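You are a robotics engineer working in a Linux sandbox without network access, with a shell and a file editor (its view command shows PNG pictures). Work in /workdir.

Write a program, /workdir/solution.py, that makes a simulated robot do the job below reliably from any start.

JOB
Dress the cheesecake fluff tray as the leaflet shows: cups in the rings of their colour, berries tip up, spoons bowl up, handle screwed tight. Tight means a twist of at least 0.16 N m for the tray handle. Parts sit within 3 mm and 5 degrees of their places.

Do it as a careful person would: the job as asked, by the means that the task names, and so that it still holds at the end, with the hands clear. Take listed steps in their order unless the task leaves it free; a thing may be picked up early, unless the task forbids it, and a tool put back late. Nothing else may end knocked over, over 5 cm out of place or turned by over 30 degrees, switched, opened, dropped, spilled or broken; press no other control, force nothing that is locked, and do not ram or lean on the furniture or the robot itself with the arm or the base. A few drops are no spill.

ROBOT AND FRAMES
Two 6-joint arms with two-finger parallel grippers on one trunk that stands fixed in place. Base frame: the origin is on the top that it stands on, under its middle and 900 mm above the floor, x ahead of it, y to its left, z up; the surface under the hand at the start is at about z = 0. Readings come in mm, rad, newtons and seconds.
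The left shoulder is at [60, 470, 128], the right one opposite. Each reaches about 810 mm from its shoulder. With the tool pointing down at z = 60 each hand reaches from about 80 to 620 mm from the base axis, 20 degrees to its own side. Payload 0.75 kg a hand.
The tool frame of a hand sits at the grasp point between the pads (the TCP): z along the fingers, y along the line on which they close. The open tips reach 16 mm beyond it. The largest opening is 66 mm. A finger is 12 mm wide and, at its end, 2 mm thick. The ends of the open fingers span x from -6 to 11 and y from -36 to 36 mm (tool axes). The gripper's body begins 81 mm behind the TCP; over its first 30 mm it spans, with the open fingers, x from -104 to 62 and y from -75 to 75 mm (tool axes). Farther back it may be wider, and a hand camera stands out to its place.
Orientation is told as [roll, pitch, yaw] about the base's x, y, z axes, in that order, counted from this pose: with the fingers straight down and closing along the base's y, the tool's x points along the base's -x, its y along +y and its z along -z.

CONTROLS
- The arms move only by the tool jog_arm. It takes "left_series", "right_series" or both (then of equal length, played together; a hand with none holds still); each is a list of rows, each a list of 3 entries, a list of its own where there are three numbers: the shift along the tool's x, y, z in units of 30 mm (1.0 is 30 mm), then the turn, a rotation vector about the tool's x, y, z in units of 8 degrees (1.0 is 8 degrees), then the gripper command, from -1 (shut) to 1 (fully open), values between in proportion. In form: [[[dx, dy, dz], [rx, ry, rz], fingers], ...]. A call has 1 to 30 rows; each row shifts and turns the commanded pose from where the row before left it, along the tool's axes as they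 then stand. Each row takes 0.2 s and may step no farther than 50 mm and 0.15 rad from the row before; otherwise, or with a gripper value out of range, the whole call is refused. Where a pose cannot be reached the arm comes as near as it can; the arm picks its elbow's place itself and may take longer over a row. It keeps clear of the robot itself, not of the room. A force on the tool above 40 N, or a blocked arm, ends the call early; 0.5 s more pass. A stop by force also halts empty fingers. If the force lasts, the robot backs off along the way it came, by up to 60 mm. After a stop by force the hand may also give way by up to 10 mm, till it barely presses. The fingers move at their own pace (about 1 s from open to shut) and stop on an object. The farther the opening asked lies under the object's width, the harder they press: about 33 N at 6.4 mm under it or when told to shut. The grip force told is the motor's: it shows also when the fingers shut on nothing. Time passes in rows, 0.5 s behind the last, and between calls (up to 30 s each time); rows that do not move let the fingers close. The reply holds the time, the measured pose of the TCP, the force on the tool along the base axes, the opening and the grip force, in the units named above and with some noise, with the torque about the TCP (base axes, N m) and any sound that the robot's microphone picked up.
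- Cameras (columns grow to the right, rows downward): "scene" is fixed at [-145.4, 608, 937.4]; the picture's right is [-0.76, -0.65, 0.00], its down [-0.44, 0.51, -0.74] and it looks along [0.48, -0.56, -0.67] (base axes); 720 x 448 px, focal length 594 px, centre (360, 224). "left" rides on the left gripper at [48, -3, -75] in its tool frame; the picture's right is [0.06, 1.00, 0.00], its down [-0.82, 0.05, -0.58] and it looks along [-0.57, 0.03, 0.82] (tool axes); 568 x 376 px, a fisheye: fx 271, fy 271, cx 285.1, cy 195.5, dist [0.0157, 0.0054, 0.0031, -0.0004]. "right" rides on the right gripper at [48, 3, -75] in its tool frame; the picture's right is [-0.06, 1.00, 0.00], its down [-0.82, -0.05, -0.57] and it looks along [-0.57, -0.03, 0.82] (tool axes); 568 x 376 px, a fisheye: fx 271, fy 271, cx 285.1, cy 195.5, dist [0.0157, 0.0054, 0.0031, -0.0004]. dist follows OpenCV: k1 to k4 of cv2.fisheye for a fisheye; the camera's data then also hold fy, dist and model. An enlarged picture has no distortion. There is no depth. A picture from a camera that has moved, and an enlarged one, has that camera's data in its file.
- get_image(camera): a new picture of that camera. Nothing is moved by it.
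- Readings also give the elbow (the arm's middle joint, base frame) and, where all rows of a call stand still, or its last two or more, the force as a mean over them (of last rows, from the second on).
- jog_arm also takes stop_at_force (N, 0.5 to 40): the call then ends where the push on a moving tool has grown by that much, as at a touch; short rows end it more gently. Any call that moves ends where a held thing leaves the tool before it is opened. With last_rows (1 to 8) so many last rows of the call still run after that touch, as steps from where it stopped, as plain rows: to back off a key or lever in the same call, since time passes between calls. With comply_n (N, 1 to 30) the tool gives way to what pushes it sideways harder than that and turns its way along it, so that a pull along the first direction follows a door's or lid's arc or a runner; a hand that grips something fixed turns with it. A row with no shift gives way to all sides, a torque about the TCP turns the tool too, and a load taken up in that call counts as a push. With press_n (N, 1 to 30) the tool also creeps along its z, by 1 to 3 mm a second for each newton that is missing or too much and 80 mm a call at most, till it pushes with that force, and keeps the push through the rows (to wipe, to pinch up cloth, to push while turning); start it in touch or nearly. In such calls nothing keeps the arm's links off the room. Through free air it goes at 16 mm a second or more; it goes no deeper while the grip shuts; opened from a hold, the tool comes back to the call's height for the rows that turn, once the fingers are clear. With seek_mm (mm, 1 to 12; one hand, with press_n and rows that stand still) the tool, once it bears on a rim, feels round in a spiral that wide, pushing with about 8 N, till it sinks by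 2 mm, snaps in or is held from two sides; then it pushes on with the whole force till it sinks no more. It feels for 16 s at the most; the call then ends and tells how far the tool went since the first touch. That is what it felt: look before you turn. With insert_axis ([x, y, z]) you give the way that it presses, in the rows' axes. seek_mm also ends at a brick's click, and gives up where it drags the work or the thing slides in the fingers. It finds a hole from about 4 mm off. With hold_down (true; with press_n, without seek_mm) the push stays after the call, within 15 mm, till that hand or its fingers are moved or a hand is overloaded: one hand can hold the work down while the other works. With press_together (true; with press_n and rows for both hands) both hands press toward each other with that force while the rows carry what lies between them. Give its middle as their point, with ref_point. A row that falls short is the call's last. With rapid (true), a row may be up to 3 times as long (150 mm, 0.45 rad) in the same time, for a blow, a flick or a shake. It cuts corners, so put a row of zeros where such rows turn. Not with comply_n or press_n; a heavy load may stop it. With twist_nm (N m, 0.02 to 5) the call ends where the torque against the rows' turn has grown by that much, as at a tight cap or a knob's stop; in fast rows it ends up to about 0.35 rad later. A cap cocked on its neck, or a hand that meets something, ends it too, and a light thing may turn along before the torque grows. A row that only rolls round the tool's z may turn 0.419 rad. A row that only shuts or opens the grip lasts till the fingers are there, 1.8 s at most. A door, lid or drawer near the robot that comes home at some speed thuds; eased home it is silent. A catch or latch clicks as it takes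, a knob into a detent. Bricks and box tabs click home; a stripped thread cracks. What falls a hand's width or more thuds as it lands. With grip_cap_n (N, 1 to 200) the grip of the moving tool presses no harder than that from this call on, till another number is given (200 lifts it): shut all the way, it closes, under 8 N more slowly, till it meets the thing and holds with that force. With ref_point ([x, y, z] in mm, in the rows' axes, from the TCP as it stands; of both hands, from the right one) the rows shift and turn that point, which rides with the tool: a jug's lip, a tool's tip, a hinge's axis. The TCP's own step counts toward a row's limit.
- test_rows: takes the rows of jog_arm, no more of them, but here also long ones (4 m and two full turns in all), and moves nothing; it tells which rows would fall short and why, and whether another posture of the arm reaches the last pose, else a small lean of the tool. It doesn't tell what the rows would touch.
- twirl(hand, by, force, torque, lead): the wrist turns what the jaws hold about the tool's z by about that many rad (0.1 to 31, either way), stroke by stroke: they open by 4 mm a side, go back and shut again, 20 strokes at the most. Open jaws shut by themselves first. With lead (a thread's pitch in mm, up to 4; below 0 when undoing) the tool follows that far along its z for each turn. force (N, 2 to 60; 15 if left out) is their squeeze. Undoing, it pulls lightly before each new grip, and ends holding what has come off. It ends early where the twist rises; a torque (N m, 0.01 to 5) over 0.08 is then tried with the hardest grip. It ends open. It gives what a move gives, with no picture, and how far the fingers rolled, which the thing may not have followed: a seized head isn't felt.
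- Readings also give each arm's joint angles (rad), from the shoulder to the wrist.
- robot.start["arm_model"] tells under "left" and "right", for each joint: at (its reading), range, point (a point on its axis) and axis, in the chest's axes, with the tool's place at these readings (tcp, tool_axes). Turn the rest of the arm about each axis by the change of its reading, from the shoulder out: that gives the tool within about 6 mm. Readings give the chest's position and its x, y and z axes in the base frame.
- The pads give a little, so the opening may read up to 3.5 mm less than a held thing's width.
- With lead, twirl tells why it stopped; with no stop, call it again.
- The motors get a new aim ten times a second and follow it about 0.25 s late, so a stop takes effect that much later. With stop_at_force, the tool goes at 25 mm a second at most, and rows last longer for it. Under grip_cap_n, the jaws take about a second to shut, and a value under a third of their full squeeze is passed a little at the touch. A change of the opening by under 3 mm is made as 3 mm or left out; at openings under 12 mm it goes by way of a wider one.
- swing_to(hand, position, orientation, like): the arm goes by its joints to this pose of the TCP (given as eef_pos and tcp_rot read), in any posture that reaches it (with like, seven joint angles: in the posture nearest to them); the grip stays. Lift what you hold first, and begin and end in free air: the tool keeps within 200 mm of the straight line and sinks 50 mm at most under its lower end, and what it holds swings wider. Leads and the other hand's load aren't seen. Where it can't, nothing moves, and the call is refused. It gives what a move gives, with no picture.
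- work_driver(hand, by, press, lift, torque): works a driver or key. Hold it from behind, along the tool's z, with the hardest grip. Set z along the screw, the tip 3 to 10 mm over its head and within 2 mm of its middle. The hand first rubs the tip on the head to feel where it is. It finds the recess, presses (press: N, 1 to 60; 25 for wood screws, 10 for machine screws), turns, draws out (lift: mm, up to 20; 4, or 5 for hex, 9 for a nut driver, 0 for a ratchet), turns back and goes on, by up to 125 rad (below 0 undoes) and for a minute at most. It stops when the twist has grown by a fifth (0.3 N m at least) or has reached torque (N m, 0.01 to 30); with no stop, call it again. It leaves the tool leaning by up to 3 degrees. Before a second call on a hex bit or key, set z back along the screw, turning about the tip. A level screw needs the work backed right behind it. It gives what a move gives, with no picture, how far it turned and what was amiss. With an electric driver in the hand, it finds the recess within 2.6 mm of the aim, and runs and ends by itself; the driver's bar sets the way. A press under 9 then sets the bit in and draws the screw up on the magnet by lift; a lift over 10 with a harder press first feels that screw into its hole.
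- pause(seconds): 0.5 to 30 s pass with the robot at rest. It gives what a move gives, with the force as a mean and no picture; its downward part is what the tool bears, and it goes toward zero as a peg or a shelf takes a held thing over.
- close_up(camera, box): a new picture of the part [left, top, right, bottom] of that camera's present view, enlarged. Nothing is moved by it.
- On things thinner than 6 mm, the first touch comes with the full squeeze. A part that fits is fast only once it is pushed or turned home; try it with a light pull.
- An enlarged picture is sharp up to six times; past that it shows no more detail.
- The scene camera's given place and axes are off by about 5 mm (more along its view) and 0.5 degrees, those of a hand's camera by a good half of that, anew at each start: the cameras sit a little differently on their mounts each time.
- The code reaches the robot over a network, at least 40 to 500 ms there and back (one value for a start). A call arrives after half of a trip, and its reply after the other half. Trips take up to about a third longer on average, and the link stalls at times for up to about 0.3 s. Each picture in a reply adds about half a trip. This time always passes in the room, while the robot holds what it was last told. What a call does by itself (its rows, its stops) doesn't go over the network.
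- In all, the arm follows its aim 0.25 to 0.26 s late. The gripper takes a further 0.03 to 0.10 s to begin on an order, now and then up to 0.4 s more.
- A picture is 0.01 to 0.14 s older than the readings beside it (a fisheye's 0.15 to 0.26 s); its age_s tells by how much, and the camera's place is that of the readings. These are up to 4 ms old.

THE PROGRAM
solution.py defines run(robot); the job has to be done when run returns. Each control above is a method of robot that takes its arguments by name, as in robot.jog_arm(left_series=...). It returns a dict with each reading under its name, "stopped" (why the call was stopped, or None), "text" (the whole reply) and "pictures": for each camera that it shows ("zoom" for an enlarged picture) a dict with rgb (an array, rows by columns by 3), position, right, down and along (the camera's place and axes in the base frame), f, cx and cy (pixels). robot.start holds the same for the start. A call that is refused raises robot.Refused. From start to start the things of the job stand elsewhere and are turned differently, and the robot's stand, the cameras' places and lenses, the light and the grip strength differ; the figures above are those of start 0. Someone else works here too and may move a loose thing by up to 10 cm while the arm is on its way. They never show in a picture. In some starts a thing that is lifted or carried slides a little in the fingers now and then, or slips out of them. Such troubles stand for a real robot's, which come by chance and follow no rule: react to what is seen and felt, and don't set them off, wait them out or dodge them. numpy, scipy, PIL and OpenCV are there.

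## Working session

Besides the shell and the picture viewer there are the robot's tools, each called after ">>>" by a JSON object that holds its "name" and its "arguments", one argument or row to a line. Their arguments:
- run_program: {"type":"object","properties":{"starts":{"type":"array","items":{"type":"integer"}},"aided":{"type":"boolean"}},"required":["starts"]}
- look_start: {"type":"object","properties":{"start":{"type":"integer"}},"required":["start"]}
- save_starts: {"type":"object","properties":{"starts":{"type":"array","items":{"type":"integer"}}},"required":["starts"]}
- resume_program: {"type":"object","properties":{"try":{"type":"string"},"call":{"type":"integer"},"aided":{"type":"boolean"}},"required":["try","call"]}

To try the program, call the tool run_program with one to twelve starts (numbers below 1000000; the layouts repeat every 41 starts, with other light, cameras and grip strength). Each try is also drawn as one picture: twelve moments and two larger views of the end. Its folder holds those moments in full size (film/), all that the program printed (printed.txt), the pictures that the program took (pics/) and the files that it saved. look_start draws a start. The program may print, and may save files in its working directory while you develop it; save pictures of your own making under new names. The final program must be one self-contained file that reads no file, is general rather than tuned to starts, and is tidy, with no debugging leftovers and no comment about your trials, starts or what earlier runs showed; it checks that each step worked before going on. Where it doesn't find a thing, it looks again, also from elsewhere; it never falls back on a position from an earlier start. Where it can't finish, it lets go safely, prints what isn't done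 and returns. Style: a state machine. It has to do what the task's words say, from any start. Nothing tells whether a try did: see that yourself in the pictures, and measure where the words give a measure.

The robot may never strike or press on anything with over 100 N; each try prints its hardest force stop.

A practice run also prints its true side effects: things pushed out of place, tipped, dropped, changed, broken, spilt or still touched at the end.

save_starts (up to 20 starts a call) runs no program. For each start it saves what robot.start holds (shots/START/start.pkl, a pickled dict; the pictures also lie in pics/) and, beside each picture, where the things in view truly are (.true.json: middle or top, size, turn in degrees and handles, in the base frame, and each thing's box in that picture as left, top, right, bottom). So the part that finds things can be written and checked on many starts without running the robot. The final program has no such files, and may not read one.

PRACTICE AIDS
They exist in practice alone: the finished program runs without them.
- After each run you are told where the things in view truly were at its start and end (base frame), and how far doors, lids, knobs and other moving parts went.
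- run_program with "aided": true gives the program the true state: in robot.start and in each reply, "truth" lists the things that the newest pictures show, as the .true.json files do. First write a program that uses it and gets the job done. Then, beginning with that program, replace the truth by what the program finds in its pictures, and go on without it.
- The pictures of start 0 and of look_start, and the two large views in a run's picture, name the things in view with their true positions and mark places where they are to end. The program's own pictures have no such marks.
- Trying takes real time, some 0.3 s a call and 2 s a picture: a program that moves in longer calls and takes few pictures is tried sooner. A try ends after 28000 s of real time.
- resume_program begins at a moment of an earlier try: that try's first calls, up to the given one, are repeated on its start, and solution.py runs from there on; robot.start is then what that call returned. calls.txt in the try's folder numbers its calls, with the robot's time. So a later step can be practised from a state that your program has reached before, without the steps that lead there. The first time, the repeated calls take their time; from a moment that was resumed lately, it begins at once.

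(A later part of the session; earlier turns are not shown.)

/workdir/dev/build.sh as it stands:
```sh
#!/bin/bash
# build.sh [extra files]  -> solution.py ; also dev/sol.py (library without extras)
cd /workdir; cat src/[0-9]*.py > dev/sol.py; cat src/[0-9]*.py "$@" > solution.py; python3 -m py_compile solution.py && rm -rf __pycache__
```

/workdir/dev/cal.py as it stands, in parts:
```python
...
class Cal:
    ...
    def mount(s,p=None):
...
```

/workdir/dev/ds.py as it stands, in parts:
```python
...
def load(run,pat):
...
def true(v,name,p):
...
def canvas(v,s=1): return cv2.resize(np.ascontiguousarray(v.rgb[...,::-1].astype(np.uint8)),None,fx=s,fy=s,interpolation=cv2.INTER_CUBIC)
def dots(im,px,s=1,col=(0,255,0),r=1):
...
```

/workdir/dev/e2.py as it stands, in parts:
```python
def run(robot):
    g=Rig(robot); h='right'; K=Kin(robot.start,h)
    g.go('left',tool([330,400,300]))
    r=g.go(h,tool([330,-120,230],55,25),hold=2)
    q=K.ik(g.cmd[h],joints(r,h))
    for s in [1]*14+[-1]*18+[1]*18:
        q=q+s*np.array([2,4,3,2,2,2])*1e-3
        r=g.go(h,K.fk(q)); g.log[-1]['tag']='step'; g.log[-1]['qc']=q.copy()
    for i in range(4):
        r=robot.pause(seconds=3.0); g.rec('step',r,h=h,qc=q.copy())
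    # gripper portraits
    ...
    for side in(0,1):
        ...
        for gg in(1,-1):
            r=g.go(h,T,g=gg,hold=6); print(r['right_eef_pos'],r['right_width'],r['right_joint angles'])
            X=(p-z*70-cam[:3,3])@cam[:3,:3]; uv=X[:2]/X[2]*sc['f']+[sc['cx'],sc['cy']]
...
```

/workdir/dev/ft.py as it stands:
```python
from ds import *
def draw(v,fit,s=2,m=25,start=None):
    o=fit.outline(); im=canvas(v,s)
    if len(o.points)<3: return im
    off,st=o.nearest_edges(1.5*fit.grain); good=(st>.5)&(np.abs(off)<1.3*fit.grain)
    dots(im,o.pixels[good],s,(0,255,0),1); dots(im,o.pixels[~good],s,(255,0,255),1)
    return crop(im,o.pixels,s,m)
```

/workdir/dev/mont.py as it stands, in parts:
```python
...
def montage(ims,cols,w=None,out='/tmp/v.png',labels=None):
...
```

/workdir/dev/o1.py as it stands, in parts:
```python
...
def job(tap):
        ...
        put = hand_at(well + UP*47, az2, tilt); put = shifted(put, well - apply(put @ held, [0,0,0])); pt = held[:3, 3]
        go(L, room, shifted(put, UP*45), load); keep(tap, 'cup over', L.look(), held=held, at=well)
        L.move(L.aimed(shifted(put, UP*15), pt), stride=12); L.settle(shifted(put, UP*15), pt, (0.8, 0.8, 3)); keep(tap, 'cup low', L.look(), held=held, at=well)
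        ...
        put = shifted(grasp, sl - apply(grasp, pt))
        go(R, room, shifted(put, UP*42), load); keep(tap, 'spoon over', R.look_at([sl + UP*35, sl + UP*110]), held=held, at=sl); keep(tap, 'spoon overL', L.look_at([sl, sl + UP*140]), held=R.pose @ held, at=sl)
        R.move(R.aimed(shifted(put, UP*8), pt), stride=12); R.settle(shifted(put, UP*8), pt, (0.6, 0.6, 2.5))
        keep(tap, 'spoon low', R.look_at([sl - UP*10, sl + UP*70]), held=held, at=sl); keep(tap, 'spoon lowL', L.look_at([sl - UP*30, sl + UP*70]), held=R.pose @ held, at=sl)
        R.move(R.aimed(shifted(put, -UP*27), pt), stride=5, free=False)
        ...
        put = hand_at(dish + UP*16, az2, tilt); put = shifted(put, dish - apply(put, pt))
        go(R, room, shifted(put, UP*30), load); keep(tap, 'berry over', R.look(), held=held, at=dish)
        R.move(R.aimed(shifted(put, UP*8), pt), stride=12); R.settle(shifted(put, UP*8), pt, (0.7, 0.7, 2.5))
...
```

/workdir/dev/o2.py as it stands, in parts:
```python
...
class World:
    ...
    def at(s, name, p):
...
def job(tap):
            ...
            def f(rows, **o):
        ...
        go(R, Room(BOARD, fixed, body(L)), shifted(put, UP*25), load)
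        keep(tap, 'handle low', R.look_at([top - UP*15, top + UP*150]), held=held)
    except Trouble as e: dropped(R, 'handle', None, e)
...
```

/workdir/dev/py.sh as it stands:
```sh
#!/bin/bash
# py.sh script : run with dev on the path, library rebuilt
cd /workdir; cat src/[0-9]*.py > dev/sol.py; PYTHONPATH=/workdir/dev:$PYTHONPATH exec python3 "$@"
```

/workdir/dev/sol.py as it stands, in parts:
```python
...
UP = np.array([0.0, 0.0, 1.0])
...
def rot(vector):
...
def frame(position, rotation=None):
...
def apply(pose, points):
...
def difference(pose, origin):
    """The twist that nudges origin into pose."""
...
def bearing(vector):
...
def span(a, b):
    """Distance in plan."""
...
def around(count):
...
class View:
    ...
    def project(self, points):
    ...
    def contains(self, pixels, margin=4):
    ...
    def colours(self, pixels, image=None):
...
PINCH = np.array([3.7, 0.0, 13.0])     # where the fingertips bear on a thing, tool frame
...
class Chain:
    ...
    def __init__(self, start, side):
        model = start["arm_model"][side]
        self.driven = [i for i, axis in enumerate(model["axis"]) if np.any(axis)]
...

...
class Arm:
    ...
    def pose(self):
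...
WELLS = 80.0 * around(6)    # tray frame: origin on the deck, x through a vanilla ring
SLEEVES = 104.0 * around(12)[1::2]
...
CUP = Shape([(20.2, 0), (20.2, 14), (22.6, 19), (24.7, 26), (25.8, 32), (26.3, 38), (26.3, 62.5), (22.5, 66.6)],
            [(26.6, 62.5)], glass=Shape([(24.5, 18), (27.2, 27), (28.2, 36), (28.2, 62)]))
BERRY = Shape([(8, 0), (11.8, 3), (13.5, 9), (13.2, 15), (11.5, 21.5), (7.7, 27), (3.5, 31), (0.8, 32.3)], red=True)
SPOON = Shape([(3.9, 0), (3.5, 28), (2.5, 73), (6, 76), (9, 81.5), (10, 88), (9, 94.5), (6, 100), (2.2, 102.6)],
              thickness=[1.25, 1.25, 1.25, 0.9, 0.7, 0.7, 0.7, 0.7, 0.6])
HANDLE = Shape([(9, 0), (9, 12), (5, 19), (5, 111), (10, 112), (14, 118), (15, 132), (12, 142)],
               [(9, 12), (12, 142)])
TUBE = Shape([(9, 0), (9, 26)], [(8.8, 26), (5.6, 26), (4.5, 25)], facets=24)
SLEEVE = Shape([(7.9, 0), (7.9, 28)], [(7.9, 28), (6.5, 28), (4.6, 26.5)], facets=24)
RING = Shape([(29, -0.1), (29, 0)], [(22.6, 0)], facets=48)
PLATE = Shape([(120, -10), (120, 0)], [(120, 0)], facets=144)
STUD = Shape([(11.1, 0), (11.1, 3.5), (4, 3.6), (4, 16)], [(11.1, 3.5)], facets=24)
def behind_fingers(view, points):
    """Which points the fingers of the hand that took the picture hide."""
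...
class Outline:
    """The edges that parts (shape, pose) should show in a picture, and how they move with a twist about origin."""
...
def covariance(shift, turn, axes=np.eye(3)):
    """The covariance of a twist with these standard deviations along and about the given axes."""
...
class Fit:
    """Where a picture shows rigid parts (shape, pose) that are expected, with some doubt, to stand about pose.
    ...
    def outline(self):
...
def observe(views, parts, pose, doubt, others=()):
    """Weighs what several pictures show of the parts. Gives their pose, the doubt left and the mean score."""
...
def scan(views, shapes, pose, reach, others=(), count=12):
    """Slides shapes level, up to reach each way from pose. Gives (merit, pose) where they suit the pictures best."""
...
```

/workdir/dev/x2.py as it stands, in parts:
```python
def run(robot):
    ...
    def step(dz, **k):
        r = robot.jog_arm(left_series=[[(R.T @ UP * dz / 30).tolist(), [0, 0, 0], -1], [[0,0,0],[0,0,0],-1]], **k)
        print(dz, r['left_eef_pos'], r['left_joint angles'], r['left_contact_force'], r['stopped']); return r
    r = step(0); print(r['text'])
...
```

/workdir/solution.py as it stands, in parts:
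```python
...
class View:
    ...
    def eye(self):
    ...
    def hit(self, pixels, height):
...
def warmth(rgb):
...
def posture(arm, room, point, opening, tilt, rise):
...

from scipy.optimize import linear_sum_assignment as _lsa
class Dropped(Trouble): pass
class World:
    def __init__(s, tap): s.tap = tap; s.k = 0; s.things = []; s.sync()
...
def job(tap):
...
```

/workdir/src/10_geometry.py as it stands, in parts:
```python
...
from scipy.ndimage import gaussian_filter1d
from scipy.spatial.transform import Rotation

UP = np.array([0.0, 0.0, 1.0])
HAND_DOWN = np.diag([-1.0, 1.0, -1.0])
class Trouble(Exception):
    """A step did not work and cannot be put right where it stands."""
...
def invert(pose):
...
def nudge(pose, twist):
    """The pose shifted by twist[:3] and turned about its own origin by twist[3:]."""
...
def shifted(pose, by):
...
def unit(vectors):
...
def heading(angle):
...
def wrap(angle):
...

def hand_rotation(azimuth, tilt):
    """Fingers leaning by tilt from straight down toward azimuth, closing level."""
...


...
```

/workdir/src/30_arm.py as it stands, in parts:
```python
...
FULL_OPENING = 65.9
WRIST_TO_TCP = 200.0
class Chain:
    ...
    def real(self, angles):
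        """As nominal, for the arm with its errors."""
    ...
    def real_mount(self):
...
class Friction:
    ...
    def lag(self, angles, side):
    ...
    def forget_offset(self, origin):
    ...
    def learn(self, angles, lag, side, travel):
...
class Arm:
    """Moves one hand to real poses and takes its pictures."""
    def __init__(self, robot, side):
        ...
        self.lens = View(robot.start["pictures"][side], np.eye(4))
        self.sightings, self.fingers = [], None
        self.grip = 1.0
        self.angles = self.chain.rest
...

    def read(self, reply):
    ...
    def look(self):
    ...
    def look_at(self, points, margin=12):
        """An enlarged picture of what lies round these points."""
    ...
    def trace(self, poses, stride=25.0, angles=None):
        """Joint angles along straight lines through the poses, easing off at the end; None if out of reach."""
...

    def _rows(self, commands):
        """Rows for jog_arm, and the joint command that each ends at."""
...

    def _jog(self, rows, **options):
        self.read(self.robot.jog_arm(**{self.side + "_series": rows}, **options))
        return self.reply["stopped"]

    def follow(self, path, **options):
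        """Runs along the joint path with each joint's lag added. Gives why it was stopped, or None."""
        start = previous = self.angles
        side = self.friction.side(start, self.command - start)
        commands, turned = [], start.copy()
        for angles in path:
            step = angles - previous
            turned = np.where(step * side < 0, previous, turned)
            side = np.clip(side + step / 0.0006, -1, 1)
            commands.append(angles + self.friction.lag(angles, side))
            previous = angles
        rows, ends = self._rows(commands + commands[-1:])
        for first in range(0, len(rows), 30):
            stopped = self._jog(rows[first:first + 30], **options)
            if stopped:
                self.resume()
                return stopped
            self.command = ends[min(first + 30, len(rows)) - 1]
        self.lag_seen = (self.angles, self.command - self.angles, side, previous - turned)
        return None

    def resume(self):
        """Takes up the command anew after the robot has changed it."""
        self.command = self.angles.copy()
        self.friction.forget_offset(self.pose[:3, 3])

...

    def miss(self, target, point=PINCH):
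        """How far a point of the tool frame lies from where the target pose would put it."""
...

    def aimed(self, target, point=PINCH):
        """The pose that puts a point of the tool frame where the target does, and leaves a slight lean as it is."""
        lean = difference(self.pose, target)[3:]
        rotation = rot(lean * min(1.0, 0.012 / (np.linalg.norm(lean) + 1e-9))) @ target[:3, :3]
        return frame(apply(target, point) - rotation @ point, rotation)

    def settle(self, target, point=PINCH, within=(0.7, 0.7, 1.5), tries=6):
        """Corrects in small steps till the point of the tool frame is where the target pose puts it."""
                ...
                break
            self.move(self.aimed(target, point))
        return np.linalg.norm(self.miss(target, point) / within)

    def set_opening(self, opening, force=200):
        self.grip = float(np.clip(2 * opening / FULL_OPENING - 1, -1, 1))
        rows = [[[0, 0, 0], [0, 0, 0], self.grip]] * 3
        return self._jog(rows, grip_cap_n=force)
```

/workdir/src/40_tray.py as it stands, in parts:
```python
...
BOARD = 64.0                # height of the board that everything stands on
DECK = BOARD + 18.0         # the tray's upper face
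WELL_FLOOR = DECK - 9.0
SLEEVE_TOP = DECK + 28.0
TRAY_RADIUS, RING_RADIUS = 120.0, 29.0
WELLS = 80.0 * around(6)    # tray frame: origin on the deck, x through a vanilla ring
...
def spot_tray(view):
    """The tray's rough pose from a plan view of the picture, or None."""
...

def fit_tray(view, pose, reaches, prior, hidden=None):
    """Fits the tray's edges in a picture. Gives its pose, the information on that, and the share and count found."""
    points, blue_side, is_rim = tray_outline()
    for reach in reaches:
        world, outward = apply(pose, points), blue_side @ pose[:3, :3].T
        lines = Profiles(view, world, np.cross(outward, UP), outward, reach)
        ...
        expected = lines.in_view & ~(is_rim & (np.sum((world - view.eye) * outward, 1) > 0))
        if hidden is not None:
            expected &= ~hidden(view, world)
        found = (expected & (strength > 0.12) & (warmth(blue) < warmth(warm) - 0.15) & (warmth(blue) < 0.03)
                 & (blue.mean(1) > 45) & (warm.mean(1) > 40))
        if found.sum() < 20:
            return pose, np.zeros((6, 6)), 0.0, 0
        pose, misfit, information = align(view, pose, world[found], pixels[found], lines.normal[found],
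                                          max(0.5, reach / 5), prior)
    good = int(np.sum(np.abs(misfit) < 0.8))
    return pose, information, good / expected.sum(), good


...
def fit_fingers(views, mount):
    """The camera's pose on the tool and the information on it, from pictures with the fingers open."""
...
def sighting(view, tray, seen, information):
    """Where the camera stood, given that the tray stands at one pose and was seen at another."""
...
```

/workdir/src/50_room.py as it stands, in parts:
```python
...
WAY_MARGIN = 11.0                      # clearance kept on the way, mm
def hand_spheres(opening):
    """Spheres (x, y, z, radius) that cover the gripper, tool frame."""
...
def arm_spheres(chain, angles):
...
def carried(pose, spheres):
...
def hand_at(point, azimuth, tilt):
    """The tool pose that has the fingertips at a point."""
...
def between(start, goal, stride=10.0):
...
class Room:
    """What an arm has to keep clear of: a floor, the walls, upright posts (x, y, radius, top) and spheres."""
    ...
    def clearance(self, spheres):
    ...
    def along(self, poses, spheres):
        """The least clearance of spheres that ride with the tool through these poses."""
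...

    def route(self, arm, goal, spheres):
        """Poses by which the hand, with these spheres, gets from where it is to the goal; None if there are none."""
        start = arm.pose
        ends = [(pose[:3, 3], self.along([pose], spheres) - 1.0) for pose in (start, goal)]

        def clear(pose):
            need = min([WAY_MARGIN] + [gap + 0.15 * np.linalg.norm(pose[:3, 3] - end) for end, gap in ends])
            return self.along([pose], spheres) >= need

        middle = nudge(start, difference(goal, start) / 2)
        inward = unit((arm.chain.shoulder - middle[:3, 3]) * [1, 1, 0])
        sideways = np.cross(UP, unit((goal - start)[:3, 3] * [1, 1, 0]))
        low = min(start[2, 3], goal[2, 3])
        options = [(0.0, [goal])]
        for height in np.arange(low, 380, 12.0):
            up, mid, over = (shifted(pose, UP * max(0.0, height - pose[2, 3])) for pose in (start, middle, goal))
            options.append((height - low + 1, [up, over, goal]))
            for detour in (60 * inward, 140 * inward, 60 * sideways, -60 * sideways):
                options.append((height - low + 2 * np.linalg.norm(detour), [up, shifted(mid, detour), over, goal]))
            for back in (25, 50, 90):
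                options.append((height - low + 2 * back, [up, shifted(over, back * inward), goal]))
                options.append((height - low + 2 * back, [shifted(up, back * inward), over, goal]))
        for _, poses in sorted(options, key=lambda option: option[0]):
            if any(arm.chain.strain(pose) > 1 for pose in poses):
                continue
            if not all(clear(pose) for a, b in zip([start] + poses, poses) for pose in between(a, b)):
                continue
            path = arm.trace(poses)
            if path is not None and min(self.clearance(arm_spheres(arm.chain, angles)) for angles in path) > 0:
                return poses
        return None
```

View /tmp/v.png

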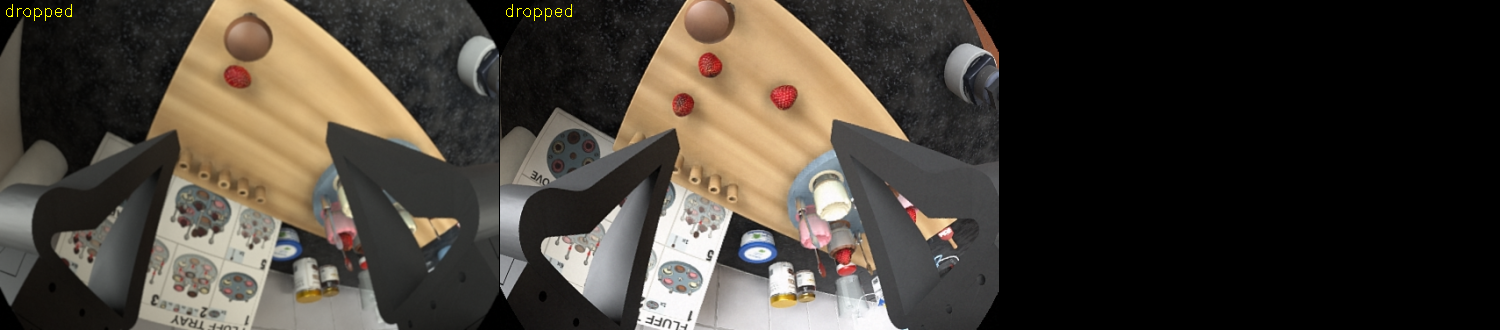

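```bash
cd /workdir && grep -h "stroke\|grip\|^12 \|^20 \|^200 \|undo" runs/017*/printed.txt runs/018*/printed.txt | cut -c1-150 | awk 'NR<=20 || NR%2==0' | head -60; cat > /tmp/a.py <<'E'
from ft import *
P=[]
for s in range(31):
    st=pickle.load(open('shots/%d/start.pkl'%s,'rb')); P.append(np.r_[st['left_eef_pos'],st['right_eef_pos'],st['left_tcp_rot'],st['right_tcp_rot']])
P=np.array(P); print(P.min(0),P.max(0)); print(st['arm_model']['left']['range'])
def fixtures(tray,cups):
    return [(RING,tray@frame(w)) for w in WELLS]+[(SLEEVE,tray@frame(s)) for s in SLEEVES]+[(PLATE,tray),(STUD,tray)]+[(CUP,frame(c)) for c in cups]
for run in ('019_start8','019_start9'):
  for tag in ('cup over','cup low','spoon over','spoon low','berry over','handle low'):
    R=[];H=[]
    for i,v in enumerate(load(run,tag)):
        tray=v.cal['tray']; wells=[apply(tray,WELLS[j])-UP*9 for j in (3,2,4,5,1,0)]; kind=tag.split()[0]
        sh=dict(cup=CUP,spoon=SPOON,berry=BERRY,handle=HANDLE)[kind]; p=v.hand@v.k['held']
        F=fixtures(tray,wells[:i] if kind=='cup' else wells); at=frame(v.k.get('at',tray[:3,3]+UP*16))
        ax=rot(UP*bearing(v.hand[:3,2])); pin=apply(v.hand,PINCH)
        h=Fit(v,[(sh,p)],frame(pin),covariance([1,.5,4],[.008,.03 if kind!='berry' else .05,0],ax),F); q=h.pose@frame(-pin)@p
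        t=true(v,kind,apply(p,UP*sh.height/2)); e=rot(-UP*bearing(v.hand[:3,2]))@(q[:3,3]-p[:3,3])
        near=[f for f in F if span(f[1][:3,3],at[:3,3])<85 or f[0] is PLATE]; oth=[f for f in F if not any(f is g for g in near)]+[(sh,q)]
        t0=time.time(); f=Fit(v,near,at,covariance([2.5,2.5,2],.005),oth)
        R.append('%.2f/%.1f %s'%(f.score,f.shown,ax.T@difference(f.pose,at)[:3])); H.append('%.2f %s'%(h.score,e))
    print(tag,'seat',' '.join(R),'%.1fs'%(time.time()-t0)); print(tag,'held',' '.join(H))
E
bash dev/py.sh /tmp/a.py
```

```text
423 stroke 0 miss [ 0.73  0.72 -0.26] z 215.4 roll lag 13.0 ([-4.1, -12.6, -6.6], [0.18, -0.03, 0.14]) 29.1 7.4
431 stroke 1 miss [ 0.81  0.71 -1.36] z 213.8 roll lag 5.5 ([-2.9, -10.8, -7.0], [0.27, -0.05, 0.09]) 28.8 8.9
435 stroke 2 miss [ 0.31  0.23 -0.08] z 215.1 roll lag 7.6 ([-2.4, -10.5, -0.3], [0.27, -0.03, 0.12]) 29.1 8.7
441 stroke 3 miss [ 0.18  0.25 -0.99] z 214.2 roll lag 7.7 ([-2.5, -10.8, -0.1], [0.22, 0.0, 0.13]) 29.1 5.5
446 stroke 4 miss [-0.49  0.21  0.39] z 215.6 roll lag 6.6 ([-0.5, -4.9, 0.5], [0.08, 0.03, 0.1]) 29.1 4.8
452 stroke 5 miss [0.36 0.28 0.01] z 215.2 roll lag 5.7 ([-2.8, -9.7, 0.4], [0.23, 0.0, 0.18]) 28.8 8.1
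457 stroke 6 miss [ 0.06 -0.06 -0.38] z 214.8 roll lag 3.4 ([-2.1, -8.5, 0.3], [0.16, 0.0, 0.13]) 29.1 7.1
466 stroke 7 miss [-0.99 -0.   -1.86] z 213.3 roll lag 1.1 ([-3.1, -10.9, 0.0], [0.19, -0.04, 0.11]) 29.1 6.2
472 stroke 8 miss [ 0.01 -0.16 -0.78] z 214.4 roll lag 6.2 ([-3.4, -10.0, 0.5], [0.17, -0.06, 0.13]) 28.8 8.7
480 stroke 9 miss [ 0.56 -0.21 -0.8 ] z 214.4 roll lag 3.7 ([-1.4, -9.5, -0.7], [0.23, -0.06, 0.13]) 28.8 9.3
487 stroke 10 miss [-0.59 -0.08 -0.78] z 214.4 roll lag 13.5 ([-3.9, -11.8, 0.6], [0.13, -0.01, 0.16]) 29.1 6.8
495 stroke 11 miss [-0.78 -0.34 -1.3 ] z 213.9 roll lag 6.0 ([-3.2, -11.9, -0.6], [0.17, -0.02, 0.17]) 29.1 5.1
503 stroke 12 miss [ 0.43 -0.23 -1.19] z 214.0 roll lag 7.9 ([-2.5, -11.3, -0.3], [0.22, -0.01, 0.18]) 29.1 5.4
514 stroke 13 miss [-0.55 -0.14 -1.3 ] z 213.9 roll lag 7.5 ([-3.6, -11.1, 0.3], [0.15, -0.03, 0.2]) 29.1 6.0
520 stroke 14 miss [-0.07 -0.16 -0.48] z 214.7 roll lag 5.7 ([-4.0, -12.6, 0.6], [0.16, 0.01, 0.15]) 29.1 5.8
527 stroke 15 miss [-1.77 -0.47 -1.49] z 213.7 roll lag 4.1 ([-3.3, -11.6, 0.3], [0.17, -0.01, 0.19]) 29.1 6.1
537 stroke 16 miss [-0.61 -0.27 -1.07] z 214.1 roll lag 3.4 ([-3.7, -11.1, -1.0], [0.17, -0.02, 0.15]) 29.1 5.6
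549 stroke 17 miss [-0.87 -0.2  -1.37] z 213.8 roll lag 4.0 ([-3.8, -12.0, -0.9], [0.17, -0.04, 0.21]) 29.1 5.7
555 stroke 18 miss [-0.12  0.06 -1.29] z 213.9 roll lag 1.6 ([-3.6, -11.1, -0.4], [0.13, -0.01, 0.17]) 29.1 6.0
564 stroke 19 miss [-1.51 -0.37 -0.99] z 214.2 roll lag 7.0 ([-2.4, -12.0, -0.5], [0.16, 0.05, 0.23]) 29.1 6.0
12 28 roll 0.088 vert 0.09 [ 0.29 -0.5  -0.79] [5.3, 7.1, -0.5] 10.3
12 22 roll 0.067 vert 0.14 [ 0.19 -1.1  -0.87] [7.6, 8.5, 3.5] 10.5
12 16 roll 0.032 vert 0.07 [ 0.05 -0.85 -1.23] [7.1, 8.7, 2.7] 9.7
12 10 roll 0.166 vert 0.21 [ 0.16 -0.82 -1.36] [7.1, 9.5, 3.5] 10.0
12 4 roll 0.046 vert 0.09 [ 0.16 -0.71 -0.93] [2.7, 1.3, -1.8] 10.4
grip 18.6 roll 0.066 vert 0.05
20 -5 roll 0.126 vert 0.15 [ 0.06 -0.5  -0.47] [-1.1, -3.0, -7.2] 18.4
20 -11 roll 0.161 vert 0.21 [ 0.07 -0.45 -0.62] [3.5, 3.1, 2.2] 18.0
20 -17 roll 0.241 vert 0.24 [ 0.17 -0.36 -0.53] [-0.8, -3.2, 0.6] 18.1
20 -23 roll 0.234 vert 0.30 [ 0.18 -0.25 -0.63] [-2.7, -9.4, -0.2] 18.4
20 -29 roll 0.224 vert 0.28 [ 0.1  -0.32 -0.87] [-4.3, -9.9, 0.9] 18.8
200 -32 roll 0.211 vert 0.40 [ 0.01 -0.22 -0.85] [-2.6, -10.8, -0.4] 32.5
200 -38 roll 0.282 vert 0.36 [ 0.09 -0.33 -0.87] [-3.9, -10.1, 0.3] 31.9
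200 -44 roll 0.240 vert 0.35 [ 0.64 -0.05 -1.05] [-1.3, -8.8, 0.1] 31.2
200 -50 roll 0.257 vert 0.41 [ 0.56  0.05 -1.18] [-2.7, -11.7, 0.0] 31.3
200 -56 roll 0.402 vert 0.53 [ 0.08 -0.06 -1.15] [-3.0, -12.6, 1.2] 31.7
left_grip_force: 0.2
undo -56 roll -0.216 vert -0.38
undo -50 roll -0.151 vert -0.20
undo -44 roll -0.226 vert -0.35
undo -38 roll -0.295 vert -0.38
undo -32 roll -0.300 vert -0.35
undo -26 roll -0.272 vert -0.26
undo -20 roll -0.098 vert -0.14
undo -14 roll -0.060 vert -0.11
undo -8 roll 0.003 vert -0.05
undo -2 roll -0.067 vert -0.07
[ 275.6   35.9  274.4  278.5 -391.3  279.7   -0.     0.    -0.    -0.     0.    -0. ] [ 397.3  471.   325.8  384.1 -160.5  334.4    0.     0.     0.    -0.     0.     0. ]
[[-3.05433, 3.05433], [-1.81514, 1.22173], [0.0, 0.0], [0.03491, 3.10669], [-3.05433, 3.05433], [-1.8326, 2.19911], [-3.05433, 3.05433]]
cup over seat 0.79/0.3 [-0.2 -0.   0.1] 0.73/0.2 [-0.1  0.3 -0.3] 0.58/0.3 [-0.4 -0.3  0.5] 0.72/0.2 [-0.2 -0.   0.1] 0.65/0.4 [-0.1  0.2 -0.1] 0.57/0.4 [-0.5 -0.3  1. ] 0.4s
cup over held 0.68 [ 0.  -0.8 -0.3] 0.64 [1.1 0.9 0.5] 0.62 [-0.3  1.1  0.4] 0.56 [-0.6  0.8 -1.7] 0.62 [ 0.2 -0.5  1.1] 0.58 [-0.2  0.2  0.2]
cup low seat 0.82/0.3 [-0.2  0.2  0.3] 0.58/0.2 [-0.1  0.4 -0.1] 0.67/0.3 [-0.3  0.1  0.2] 0.68/0.2 [ 0.4 -0.2  0.1] 0.73/0.5 [ 0.1  0.5 -0.2] 0.64/0.5 [-0.3 -0.1  0.1] 0.4s
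cup low held 0.60 [ 0.  -0.8 -0.2] 0.58 [1.1 1.  0.6] 0.64 [-0.1  1.3  0.3] 0.59 [-0.7  0.7 -1.7] 0.62 [ 0.4 -0.3  0.9] 0.58 [-0.2  0.3  0.3]
spoon over seat 0.50/0.0 [ 1.8 -0.3  1.8] 0.63/0.0 [1.4 0.3 0.4] 0.68/0.0 [0.2 0.6 0.8] 0.61/0.0 [ 0.2 -0.4 -0.1] 0.55/0.2 [ 1.4  0.3 -0. ] 0.57/0.2 [ 0.5  0.2 -0.5] 0.2s
spoon over held 0.81 [ 1.8 -0.9 -0.2] 0.73 [ 1.9  0.  -0.1] 0.92 [ 0.  -0.6  3.1] 0.97 [ 1.2 -0.7  0. ] 0.88 [ 1.7 -0.2  0.3] 0.90 [ 1.8 -2.   0.4]
spoon low seat 0.53/0.0 [0.3 1.2 1.3] 0.56/0.0 [ 0.4  0.6 -0.2] 0.57/0.0 [-0.8  0.3  1.7] 0.59/0.0 [-1.4  0.1  0.8] 0.54/0.4 [0.2 0.2 0. ] 0.58/0.4 [-1.1  0.6  0.5] 0.2s
spoon low held 0.78 [ 1.9 -0.6 -0.9] 0.71 [ 2.1 -0.2 -0.4] 0.88 [ 1.  -0.6  2.3] 0.93 [ 0.8 -0.8  0.5] 0.89 [ 2.4 -0.1 -0.4] 0.81 [ 1.6 -1.8  0.2]
berry over seat 0.49/0.3 [-1.3  0.3  1.8] 0.52/0.3 [-0.3 -0.3 -0.1] 0.47/0.3 [0.9 0.2 0.5] 0.58/0.3 [1.1 0.4 0.3] 0.56/0.3 [-0.1 -0.2 -1.1] 0.46/0.3 [-0.8  0.1  0.4] 0.4s
berry over held 0.59 [ 0.5 -0.4  0.9] 0.75 [ 0.4  0.1 -0.4] 0.68 [ 1.2 -0.7 -2.3] 0.57 [-0.6  0.1 -0.1] 0.65 [ 1.5 -1.  -0.6] 0.66 [ 2.5 -1.2 -2. ]
handle low seat 0.47/0.1 [-0.1  0.5  1. ] 0.4s
handle low held 0.77 [0.3 0.7 2. ]
cup over seat 0.78/0.3 [-0.6  0.4 -0.5] 0.73/0.2 [-0.1  0.3  0. ] 0.55/0.3 [-0.8  0.3  0.2] 0.70/0.2 [-0.7  0.2 -0. ] 0.77/0.4 [-0.2 -0.1 -0.2] 0.66/0.4 [-0.4 -0.6  0.1] 0.4s
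cup over held 0.56 [-0.5 -0.2  1.1] 0.62 [ 1.4 -0.1 -3.4] 0.60 [-0.6 -0.5  0.7] 0.59 [-0.7  0.5  0.4] 0.56 [-1.  -0.5  2. ] 0.49 [-1.   0.4  1.1]
cup low seat 0.83/0.3 [-0.6  0.7  0.2] 0.69/0.2 [-0.2  0.3  0. ] 0.65/0.3 [-0.8  0.5  0.1] 0.70/0.2 [-0.7  0.1 -0.2] 0.75/0.5 [ 0.  -0.8  0. ] 0.70/0.5 [-0.3 -0.3 -0.2] 0.4s
cup low held 0.57 [-0.3 -0.1  1.2] 0.61 [ 1.4 -0.1 -3.6] 0.59 [-0.5 -0.3  0.6] 0.58 [-0.7  0.5  0.3] 0.59 [-0.9 -0.4  1.8] 0.50 [-1.3  0.1  1.3]
spoon over seat 0.47/0.0 [ 2.  -0.5  1. ] 0.55/0.0 [1.1 1.7 1.7] 0.71/0.0 [-0.6  0.2  1.3] 0.55/0.0 [ 1.4 -0.6 -0.3] 0.56/0.2 [0.9 0.2 0.2] 0.61/0.2 [-1.   0.3 -0.8] 0.2s
spoon over held 0.87 [3.1 1.7 1.3] 0.81 [2.5 1.5 1.6] 0.96 [-1.   2.  -2.7] 0.97 [-0.3  1.6 -1.6] 0.88 [ 1.3  0.5 -3.1] 0.86 [ 2.   1.7 -5. ]
spoon low seat 0.46/0.0 [-0.4  0.2  1.5] 0.47/0.0 [-0.8  0.2  1. ] 0.67/0.0 [-1.3  0.3  2.1] 0.53/0.0 [-1.4  0.2  1.4] 0.54/0.3 [-1.4  0.1  0.9] 0.61/0.4 [-0.4  0.3  0.2] 0.2s
spoon low held 0.85 [ 2.8  1.8 -1.6] 0.73 [2.7 1.3 0.6] 0.89 [ 0.   2.1 -0.9] 0.98 [-0.6  1.6 -2.2] 0.90 [ 1.3  0.5 -3. ] 0.83 [ 0.7  2.  -3.7]
berry over seat 0.53/0.3 [-1.  -0.3  2. ] 0.51/0.3 [ 0.6 -0.3  0.1] 0.47/0.3 [ 1.3 -1.  -1.6] 0.57/0.2 [ 0.5  0.8 -0. ] 0.54/0.3 [-0.5  0.2 -0.5] 0.47/0.3 [-1.6 -0.4  0.7] 0.4s
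berry over held 0.55 [-0.1  1.  -4.2] 0.72 [0.3 1.1 0.8] 0.71 [ 1.8  0.3 -1.8] 0.58 [-0.   0.6 -3.1] 0.65 [ 0.5  0.  -3. ] 0.77 [-0.9  1.  -2.4]
handle low seat 0.51/0.1 [-0.2 -0.1  1.1] 0.4s
handle low held 0.71 [-0.2  0.4  7.9]
```

```bash
cd /workdir && cat > /tmp/a.py <<'E'
from ft import *
def tint(views,pts):
    c=[]
    for v in views:
        px=v.project(pts); ok=v.contains(px)&~behind_fingers(v,pts); c.append(v.colours(px)[ok])
    c=np.vstack(c); c=c[np.argsort(c.max(1))[:max(8,int((c.max(1)<250).sum()))]]
    return np.median(np.log((c[:,:2]+8)/(c[:,1:]+8)),0)
np.set_printoptions(precision=2)
for run in ('019_start8','019_start2','019_start4','019_start9','020_start1','020_start3','020_start5','020_start6','020_start7','020_start10','020_start11'):
    V=load(run,'survey'); tray=V[0].cal['tray']; dy=tray[1,3]+10
    for side in ('right','left'):
        print(run,side[0],'rings',*[tint([v for v in V if v.k['side']==side],apply(tray,w+26*around(24))) for w in WELLS[:3]],'wood',tint([v for v in V if v.k['side']==side],apply(tray,135*around(24)[[0,1,2,22,23,10,11,12,13]]-UP*18)),end=' ')
    print()
    V=[v for v in load(run,'over') if v.k['side']=='left']
    if V: print('   cups',*[tint(V,np.array([x,y+dy,128])+np.vstack([r*around(16) for r in (8,14,20)])) for x,y in [(240,205),(430,310),(335,205),(335,310),(430,205),(240,310)]])
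v=load('019_start9','handle low')[0]; w=load('019_start9','handle lifted')[0]
o=[]
for v in (w,v):
    p=v.hand@v.k['held']; im=canvas(v); dots(im,Outline(v,[(HANDLE,p)],p[:3,3]).pixels); o.append(im)
montage(o,2,450)
E
bash dev/py.sh /tmp/a.py
```

```text
019_start8 r rings [0.01 0.1 ] [ 0.29 -0.06] [0.38 0.34] wood [0.11 0.08] 019_start8 l rings [0. 0.] [ 0.17 -0.04] [0.27 0.16] wood [0.25 0.31] 
   cups [0.09 0.16] [0.07 0.16] [ 0.5  -0.06] [ 0.47 -0.07] [0.38 0.22] [0.38 0.23]
019_start2 r rings [0.06 0.21] [0.42 0.02] [0.43 0.45] wood [0.06 0.14] 019_start2 l rings [0.04 0.14] [ 0.36 -0.03] [0.22 0.14] wood [0.19 0.28] 
   cups [0.07 0.19] [0.07 0.19] [ 0.49 -0.03] [ 0.5  -0.04] [0.39 0.26] [0.4  0.28]
019_start4 r rings [0.01 0.09] [ 0.37 -0.06] [0.37 0.34] wood [0.1  0.06] 019_start4 l rings [0.04 0.08] [ 0.31 -0.03] [0.26 0.15] wood [0.2  0.28] 
   cups [0.09 0.19] [0.07 0.17] [ 0.5  -0.04] [ 0.5  -0.04] [0.39 0.24] [0.39 0.23]
019_start9 r rings [0.01 0.09] [ 0.33 -0.04] [0.37 0.36] wood [0.14 0.16] 019_start9 l rings [0.01 0.08] [ 0.27 -0.03] [0.25 0.17] wood [0.16 0.26] 
   cups [0.06 0.19] [0.05 0.18] [ 0.48 -0.03] [ 0.47 -0.03] [0.37 0.25] [0.36 0.25]
020_start1 r rings [0.01 0.15] [ 0.38 -0.05] [0.36 0.34] wood [0.14 0.23] 020_start1 l rings [0.05 0.17] [ 0.37 -0.  ] [0.25 0.2 ] wood [0.2  0.36] 
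020_start3 r rings [0.03 0.16] [ 0.38 -0.03] [0.36 0.34] wood [0.15 0.27] 020_start3 l rings [0.03 0.15] [ 0.32 -0.02] [0.24 0.19] wood [0.17 0.28] 
020_start5 r rings [-0.01  0.07] [ 0.2  -0.03] [0.36 0.31] wood [0.1  0.05] 020_start5 l rings [-0.01  0.05] [ 0.2  -0.02] [0.33 0.26] wood [0.19 0.28] 
020_start6 r rings [0.   0.13] [ 0.32 -0.03] [0.36 0.37] wood [0.13 0.12] 020_start6 l rings [0.04 0.11] [ 0.31 -0.04] [0.25 0.17] wood [0.19 0.27] 
020_start7 r rings [0.01 0.13] [ 0.33 -0.03] [0.4  0.38] wood [0.01 0.06] 020_start7 l rings [0.01 0.12] [ 0.28 -0.02] [0.31 0.24] wood [0.19 0.31] 
020_start10 r rings [-0.05  0.07] [ 0.31 -0.11] [0.29 0.27] wood [0.06 0.04] 020_start10 l rings [0.06 0.14] [ 0.38 -0.04] [0.29 0.19] wood [0.2  0.28] 
020_start11 r rings [-0.02  0.07] [ 0.3  -0.05] [0.37 0.33] wood [0.03 0.02] 020_start11 l rings [-0.02  0.03] [ 0.23 -0.07] [0.31 0.22] wood [0.18 0.25] 
```

View /tmp/v.png

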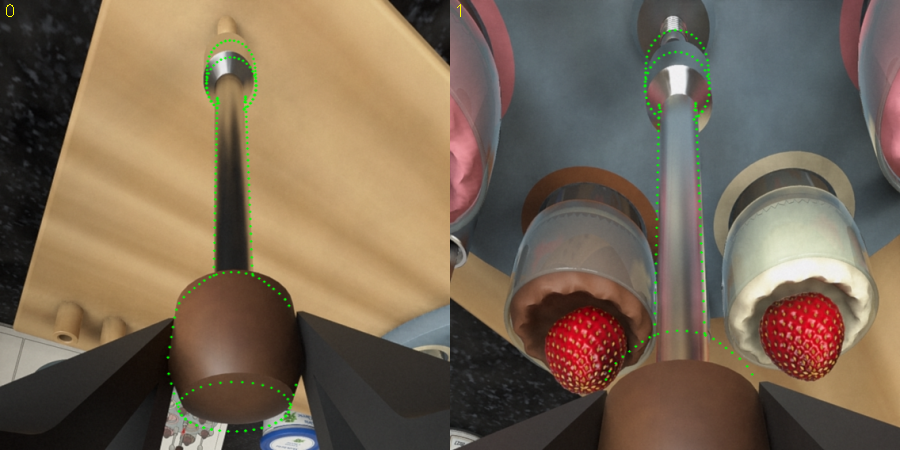

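```bash
cd /workdir && python3 - <<'E'
p='/workdir/src/10_geometry.py'; s=open(p).read()
s=s.replace("from scipy.spatial.transform import Rotation\n","from scipy.optimize import linear_sum_assignment\nfrom scipy.spatial.transform import Rotation\n")
s=s.replace('''def hand_rotation(''','''def lean(pose):
    """The angle between a pose's z axis and the vertical."""
    return float(np.arccos(np.clip(pose[2, 2], -1, 1)))


def upright(pose):
    """The pose with its lean taken out."""
    return frame(pose[:3, 3], rot(unit(np.cross(pose[:3, 2], UP)) * lean(pose)) @ pose[:3, :3])


def spun(pose, angle):
    """The pose turned about its own z axis."""
    return pose @ frame([0, 0, 0], rot(UP * angle))


def hand_rotation(''')
open(p,'w').write(s)

p='/workdir/src/30_arm.py'; s=open(p).read()
s=s.replace('''    def _rows(self, commands):''','''    def reaches(self, *poses):
        """Whether the arm can go through these poses, coming from its usual posture."""
        if any(self.chain.strain(pose) > 0.99 for pose in poses):
            return False
        angles = self.chain.rest.copy()
        angles[0] = bearing(apply(poses[0], [0, 0, -WRIST_TO_TCP]) - self.chain.shoulder)
        angles[5] = 0.0
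        return self.trace(poses, 70.0, angles) is not None

    def _rows(self, commands):''')
a=s.index("    def _jog(self"); b=s.index("    def miss(self")
s=s[:a]+'''    def _jog(self, rows, **options):
        self.read(self.robot.jog_arm(**{self.side + "_series": rows}, **options))
        if self.reply["stopped"]:
            self.command = self.angles.copy()
            self.friction.forget_offset(self.pose[:3, 3])
            raise Trouble("the %s arm was %s" % (self.side, self.reply["stopped"]))

    def move(self, *poses, stride=25.0, free=True):
        """Moves through the poses with each joint's lag added; free tells that nothing is touched on the way."""
        path = self.trace(poses, stride)
        if path is None:
            raise Trouble("the %s arm cannot reach a pose it needs" % self.side)
        previous = turned = self.angles
        side = self.friction.side(previous, self.command - previous)
        commands = []
        for angles in path:
            step = angles - previous
            turned = np.where(step * side < 0, previous, turned)
            side = np.clip(side + step / 0.0006, -1, 1)
            commands.append(angles + self.friction.lag(angles, side))
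            previous = angles
        rows, ends = self._rows(commands + commands[-1:])
        for first in range(0, len(rows), 30):
            self._jog(rows[first:first + 30])
            self.command = ends[min(first + 30, len(rows)) - 1]
        if free:
            self.friction.learn(self.angles, self.command - self.angles, side, previous - turned)

'''+s[b:]
s=s.replace('''        lean = difference(self.pose, target)[3:]
        rotation = rot(lean * min(1.0, 0.012 / (np.linalg.norm(lean) + 1e-9))) @ target[:3, :3]''','''        turn = difference(self.pose, target)[3:]
        rotation = rot(turn * min(1.0, 0.012 / (np.linalg.norm(turn) + 1e-9))) @ target[:3, :3]''')
s=s.replace('''            self.move(self.aimed(target, point))
        return np.linalg.norm(self.miss(target, point) / within)
''','''            self.move(self.aimed(target, point))
''')
s=s.replace('''        rows = [[[0, 0, 0], [0, 0, 0], self.grip]] * 3
        return self._jog(rows, grip_cap_n=force)
''','''        self._jog([[[0, 0, 0], [0, 0, 0], self.grip]] * 3, grip_cap_n=force)

    def twist(self):
        """The torque that resists a clockwise turn of the hand about its fingers."""
        return float(-np.array(self.reply[self.side + "_wrist_torque"]) @ self.pose[:3, 2])
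''')
open(p,'w').write(s)

p='/workdir/src/50_room.py'; s=open(p).read()
a=s.index("    def route(self")
s=s[:a]+'''    def route(self, arm, goal, spheres):
        """Poses by which the hand, with these spheres, gets from where it is to the goal; None if there are none."""
        start = arm.pose
        ends = [(pose[:3, 3], self.along([pose], spheres) - 1.0) for pose in (start, goal)]

        def clear(pose):
            need = min([WAY_MARGIN] + [gap + 0.15 * np.linalg.norm(pose[:3, 3] - end) for end, gap in ends])
            return self.along([pose], spheres) >= need

        def passable(*poses):
            steps = [step for a, b in zip(poses, poses[1:]) for step in between(a, b)]
            return all(clear(step) for step in steps[2::4] + steps)

        def gates(end):
            """Poses above an end, some drawn in toward the shoulder or pushed out, that lead straight to it."""
            inward = unit((arm.chain.shoulder - end[:3, 3]) * [1, 1, 0])
            poses = [shifted(end, rise * UP + back * inward)
                     for rise in (0, 12, 25, 40, 55, 70, 90, 115, 145, 180) for back in (0, 30, 70, -40)]
            return [end] + [pose for pose in poses[1:] if arm.chain.strain(pose) < 0.995 and passable(end, pose)]

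        def works(poses):
            path = arm.trace(poses) if passable(start, *poses) else None
            return path is not None and min(self.clearance(arm_spheres(arm.chain, angles)) for angles in path) > 0

        if works([goal]):
            return [goal]
        sideways = np.cross(UP, unit((goal - start)[:3, 3] * [1, 1, 0]))
        options, entries = [], gates(goal)
        for first in gates(start):
            for last in entries:
                for detour in (0, 50, -50, 120, -120):
                    places = np.array([start[:3, 3], first[:3, 3], last[:3, 3], goal[:3, 3]])
                    legs = np.linalg.norm(np.diff(places, axis=0), axis=1)
                    options.append((legs.sum() + 0.5 * (legs[0] + legs[2]) + 1.5 * abs(detour), first, detour, last))
        for _, first, detour, last in sorted(options, key=lambda option: option[0])[:2500]:
            middle = [shifted(nudge(first, difference(last, first) / 2), detour * sideways)] if detour else []
            poses = [first] * (first is not start) + middle + [last] + [goal] * (last is not goal)
            if passable(first, *middle, last) and works(poses):
                return poses
        return None

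    def postures(self, arm, choices, opening, rise):
        """Of (penalty, tool pose, ...) choices, those that the arm can take and leave upward, the best first."""
        spheres, rated = hand_spheres(opening), []
        for choice in choices:
            penalty, pose = choice[:2]
            raised = shifted(pose, UP * rise)
            askew = abs(wrap(bearing(np.cross(pose[:3, 1], UP)) - bearing(pose[:3, 3] - arm.chain.shoulder)))
            gap = self.along([pose, shifted(pose, UP * 12), shifted(pose, UP * 25)], spheres) if askew < 1.9 else 0
            if gap > 2:
                strain = max(0.0, arm.chain.strain(raised) - 0.94)
                rated.append((min(gap, 9) - 100 * strain - 1.5 * askew - penalty, raised, choice))
        for _, raised, choice in sorted(rated, key=lambda entry: -entry[0]):
            if arm.reaches(raised, choice[1]):
                yield choice


def vantage(arm, point, azimuth, slant, distance):
    """The tool pose whose camera sees a point, clear of the fingers, from this far and this slant off the vertical."""
    rotation = hand_rotation(azimuth, slant - np.radians(12))
    way = heading(azimuth) * np.sin(slant) - UP * np.cos(slant)
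    return frame(point - distance * way - rotation @ arm.chain.mount[:3, 3], rotation)


'''
open(p,'w').write(s)

p='/workdir/src/40_tray.py'; s=open(p).read()
s=s.replace("SLEEVE_TOP = DECK + 28.0\n","").replace("WELL_FLOOR = DECK - 9.0\n","")
s=s.replace("def fit_tray(view, pose, reaches, prior, hidden=None):","def fit_tray(view, pose):").replace("    for reach in reaches:\n        world, outward = apply(pose, points), blue_side","    for reach in (12, 8, 4, 2, 2):\n        world, outward = apply(pose, points), blue_side")
s=s.replace("        if hidden is not None:\n            expected &= ~hidden(view, world)\n","")
s=s.replace("max(0.5, reach / 5), prior)","max(0.5, reach / 5), [15, 15, 15, 0.1, 0.1, 0.1])")
s=s.replace("the information on that, and the share and count found.","the information on that and the share found.").replace("return pose, np.zeros((6, 6)), 0.0, 0\n","return pose, np.zeros((6, 6)), 0.0\n")
s=s.replace("    good = int(np.sum(np.abs(misfit) < 0.8))\n    return pose, information, good / expected.sum(), good\n","    return pose, information, np.sum(np.abs(misfit) < 0.8) / expected.sum()\n")
open(p,'w').write(s)
E
cat > src/60_parts.py <<'E'
# ---------------------------------------------------------------- the parts and their places

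FLAVOURS = {"vanilla": (0.04, 0.14), "strawberry": (0.38, -0.04), "cocoa": (0.36, 0.28)}   # log R/G, log G/B


def tint(views, points):
    """The middling hue that pictures show at these points, as log R/G and log G/B."""
    colours = [np.full((1, 3), 255.0)]
    for view in views:
        pixels = view.project(points)
        colours.append(view.colours(pixels)[view.contains(pixels) & ~behind_fingers(view, points)])
    colours = np.vstack(colours)
    peak = colours.max(1)
    colours = colours[np.argsort(peak)[:max(8, np.sum(peak < 250))]] + 8
    return np.median(np.log(colours[:, :2] / colours[:, 1:]), 0)


def flavours(tints):
    """The flavour of each of up to six tints, two of each at the most."""
    names = [name for name in FLAVOURS for _ in range(2)]
    cost = [[np.sum((hue - FLAVOURS[name]) ** 2) for name in names] for hue in tints]
    return [names[column] for column in linear_sum_assignment(np.reshape(cost, (-1, 6)))[1]]


class Part:
    """A loose thing of the job: where it is believed to be, and how its kind is handled.

    Lengths are in mm. pinch is the height over its foot at which the fingertips take it, and
    tilts are the hand's leans for that in degrees, the best first. hover is how far back and up
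    from there the hand waits and looks. The part is aimed from the height over, above its seat,
    and lowered from the height low by way of depths. sure is the score of a fit that counts.
    """

    stand = None
    azimuths = np.radians(np.arange(0, 360, 10))
    force = 200
    sway = 0.01         # how far off upright it may stand, rad
    slide = (1.0, 0.6, 4.0), (0.008, 0.025, 0.0)    # how far it may sit off in the fingers: along, across, up

    def __init__(self, arm, pose):
        self.arm, self.pose, self.home = arm, pose, pose
        self.flavour = self.seat = None
        self.lost, self.searches = False, 0

    @property
    def middle(self):
        return apply(self.pose, UP * self.shape.height / 2)

    @property
    def tipped(self):
        return lean(self.pose) > np.radians(20)

    def spheres(self):
        """Spheres that cover the part and what it may slide by, in its own frame."""
        levels = zip(self.shape.radii[::2], self.shape.heights[::2])
        return np.array([[*(radius * spoke + height * UP), 2.0] for radius, height in [(8, -3), *levels]
                         for spoke in around(4 if radius < 8 else 10)])


class Cup(Part):
    name, count, shape, sure = "cup", 6, CUP, 0.43
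    pinch, tilts, opening, release, widths = 47.0, (33, 38, 28, 43), FULL_OPENING, FULL_OPENING, (50, 60)
    hover, lift, over, low, depths = (20, 53), 20, 28, 15, (-2,)
    tolerance = 3.0


class Spoon(Part):
    name, count, shape, sure = "spoon", 6, SPOON, 0.36
    pinch, tilts, opening, release, widths = 63.0, (48, 53, 43, 57), 30.0, 30.0, (0.3, 5)
    hover, lift, over, low, depths = (35, 20), 42, 46, 34, (21,)
    stand, azimuths, sway, tolerance = TUBE, np.radians([90, 270]), 0.05, 2.0
    slide = (0.5, 0.6, 4.0), (0.008, 0.008, 0.0)


class Berry(Part):
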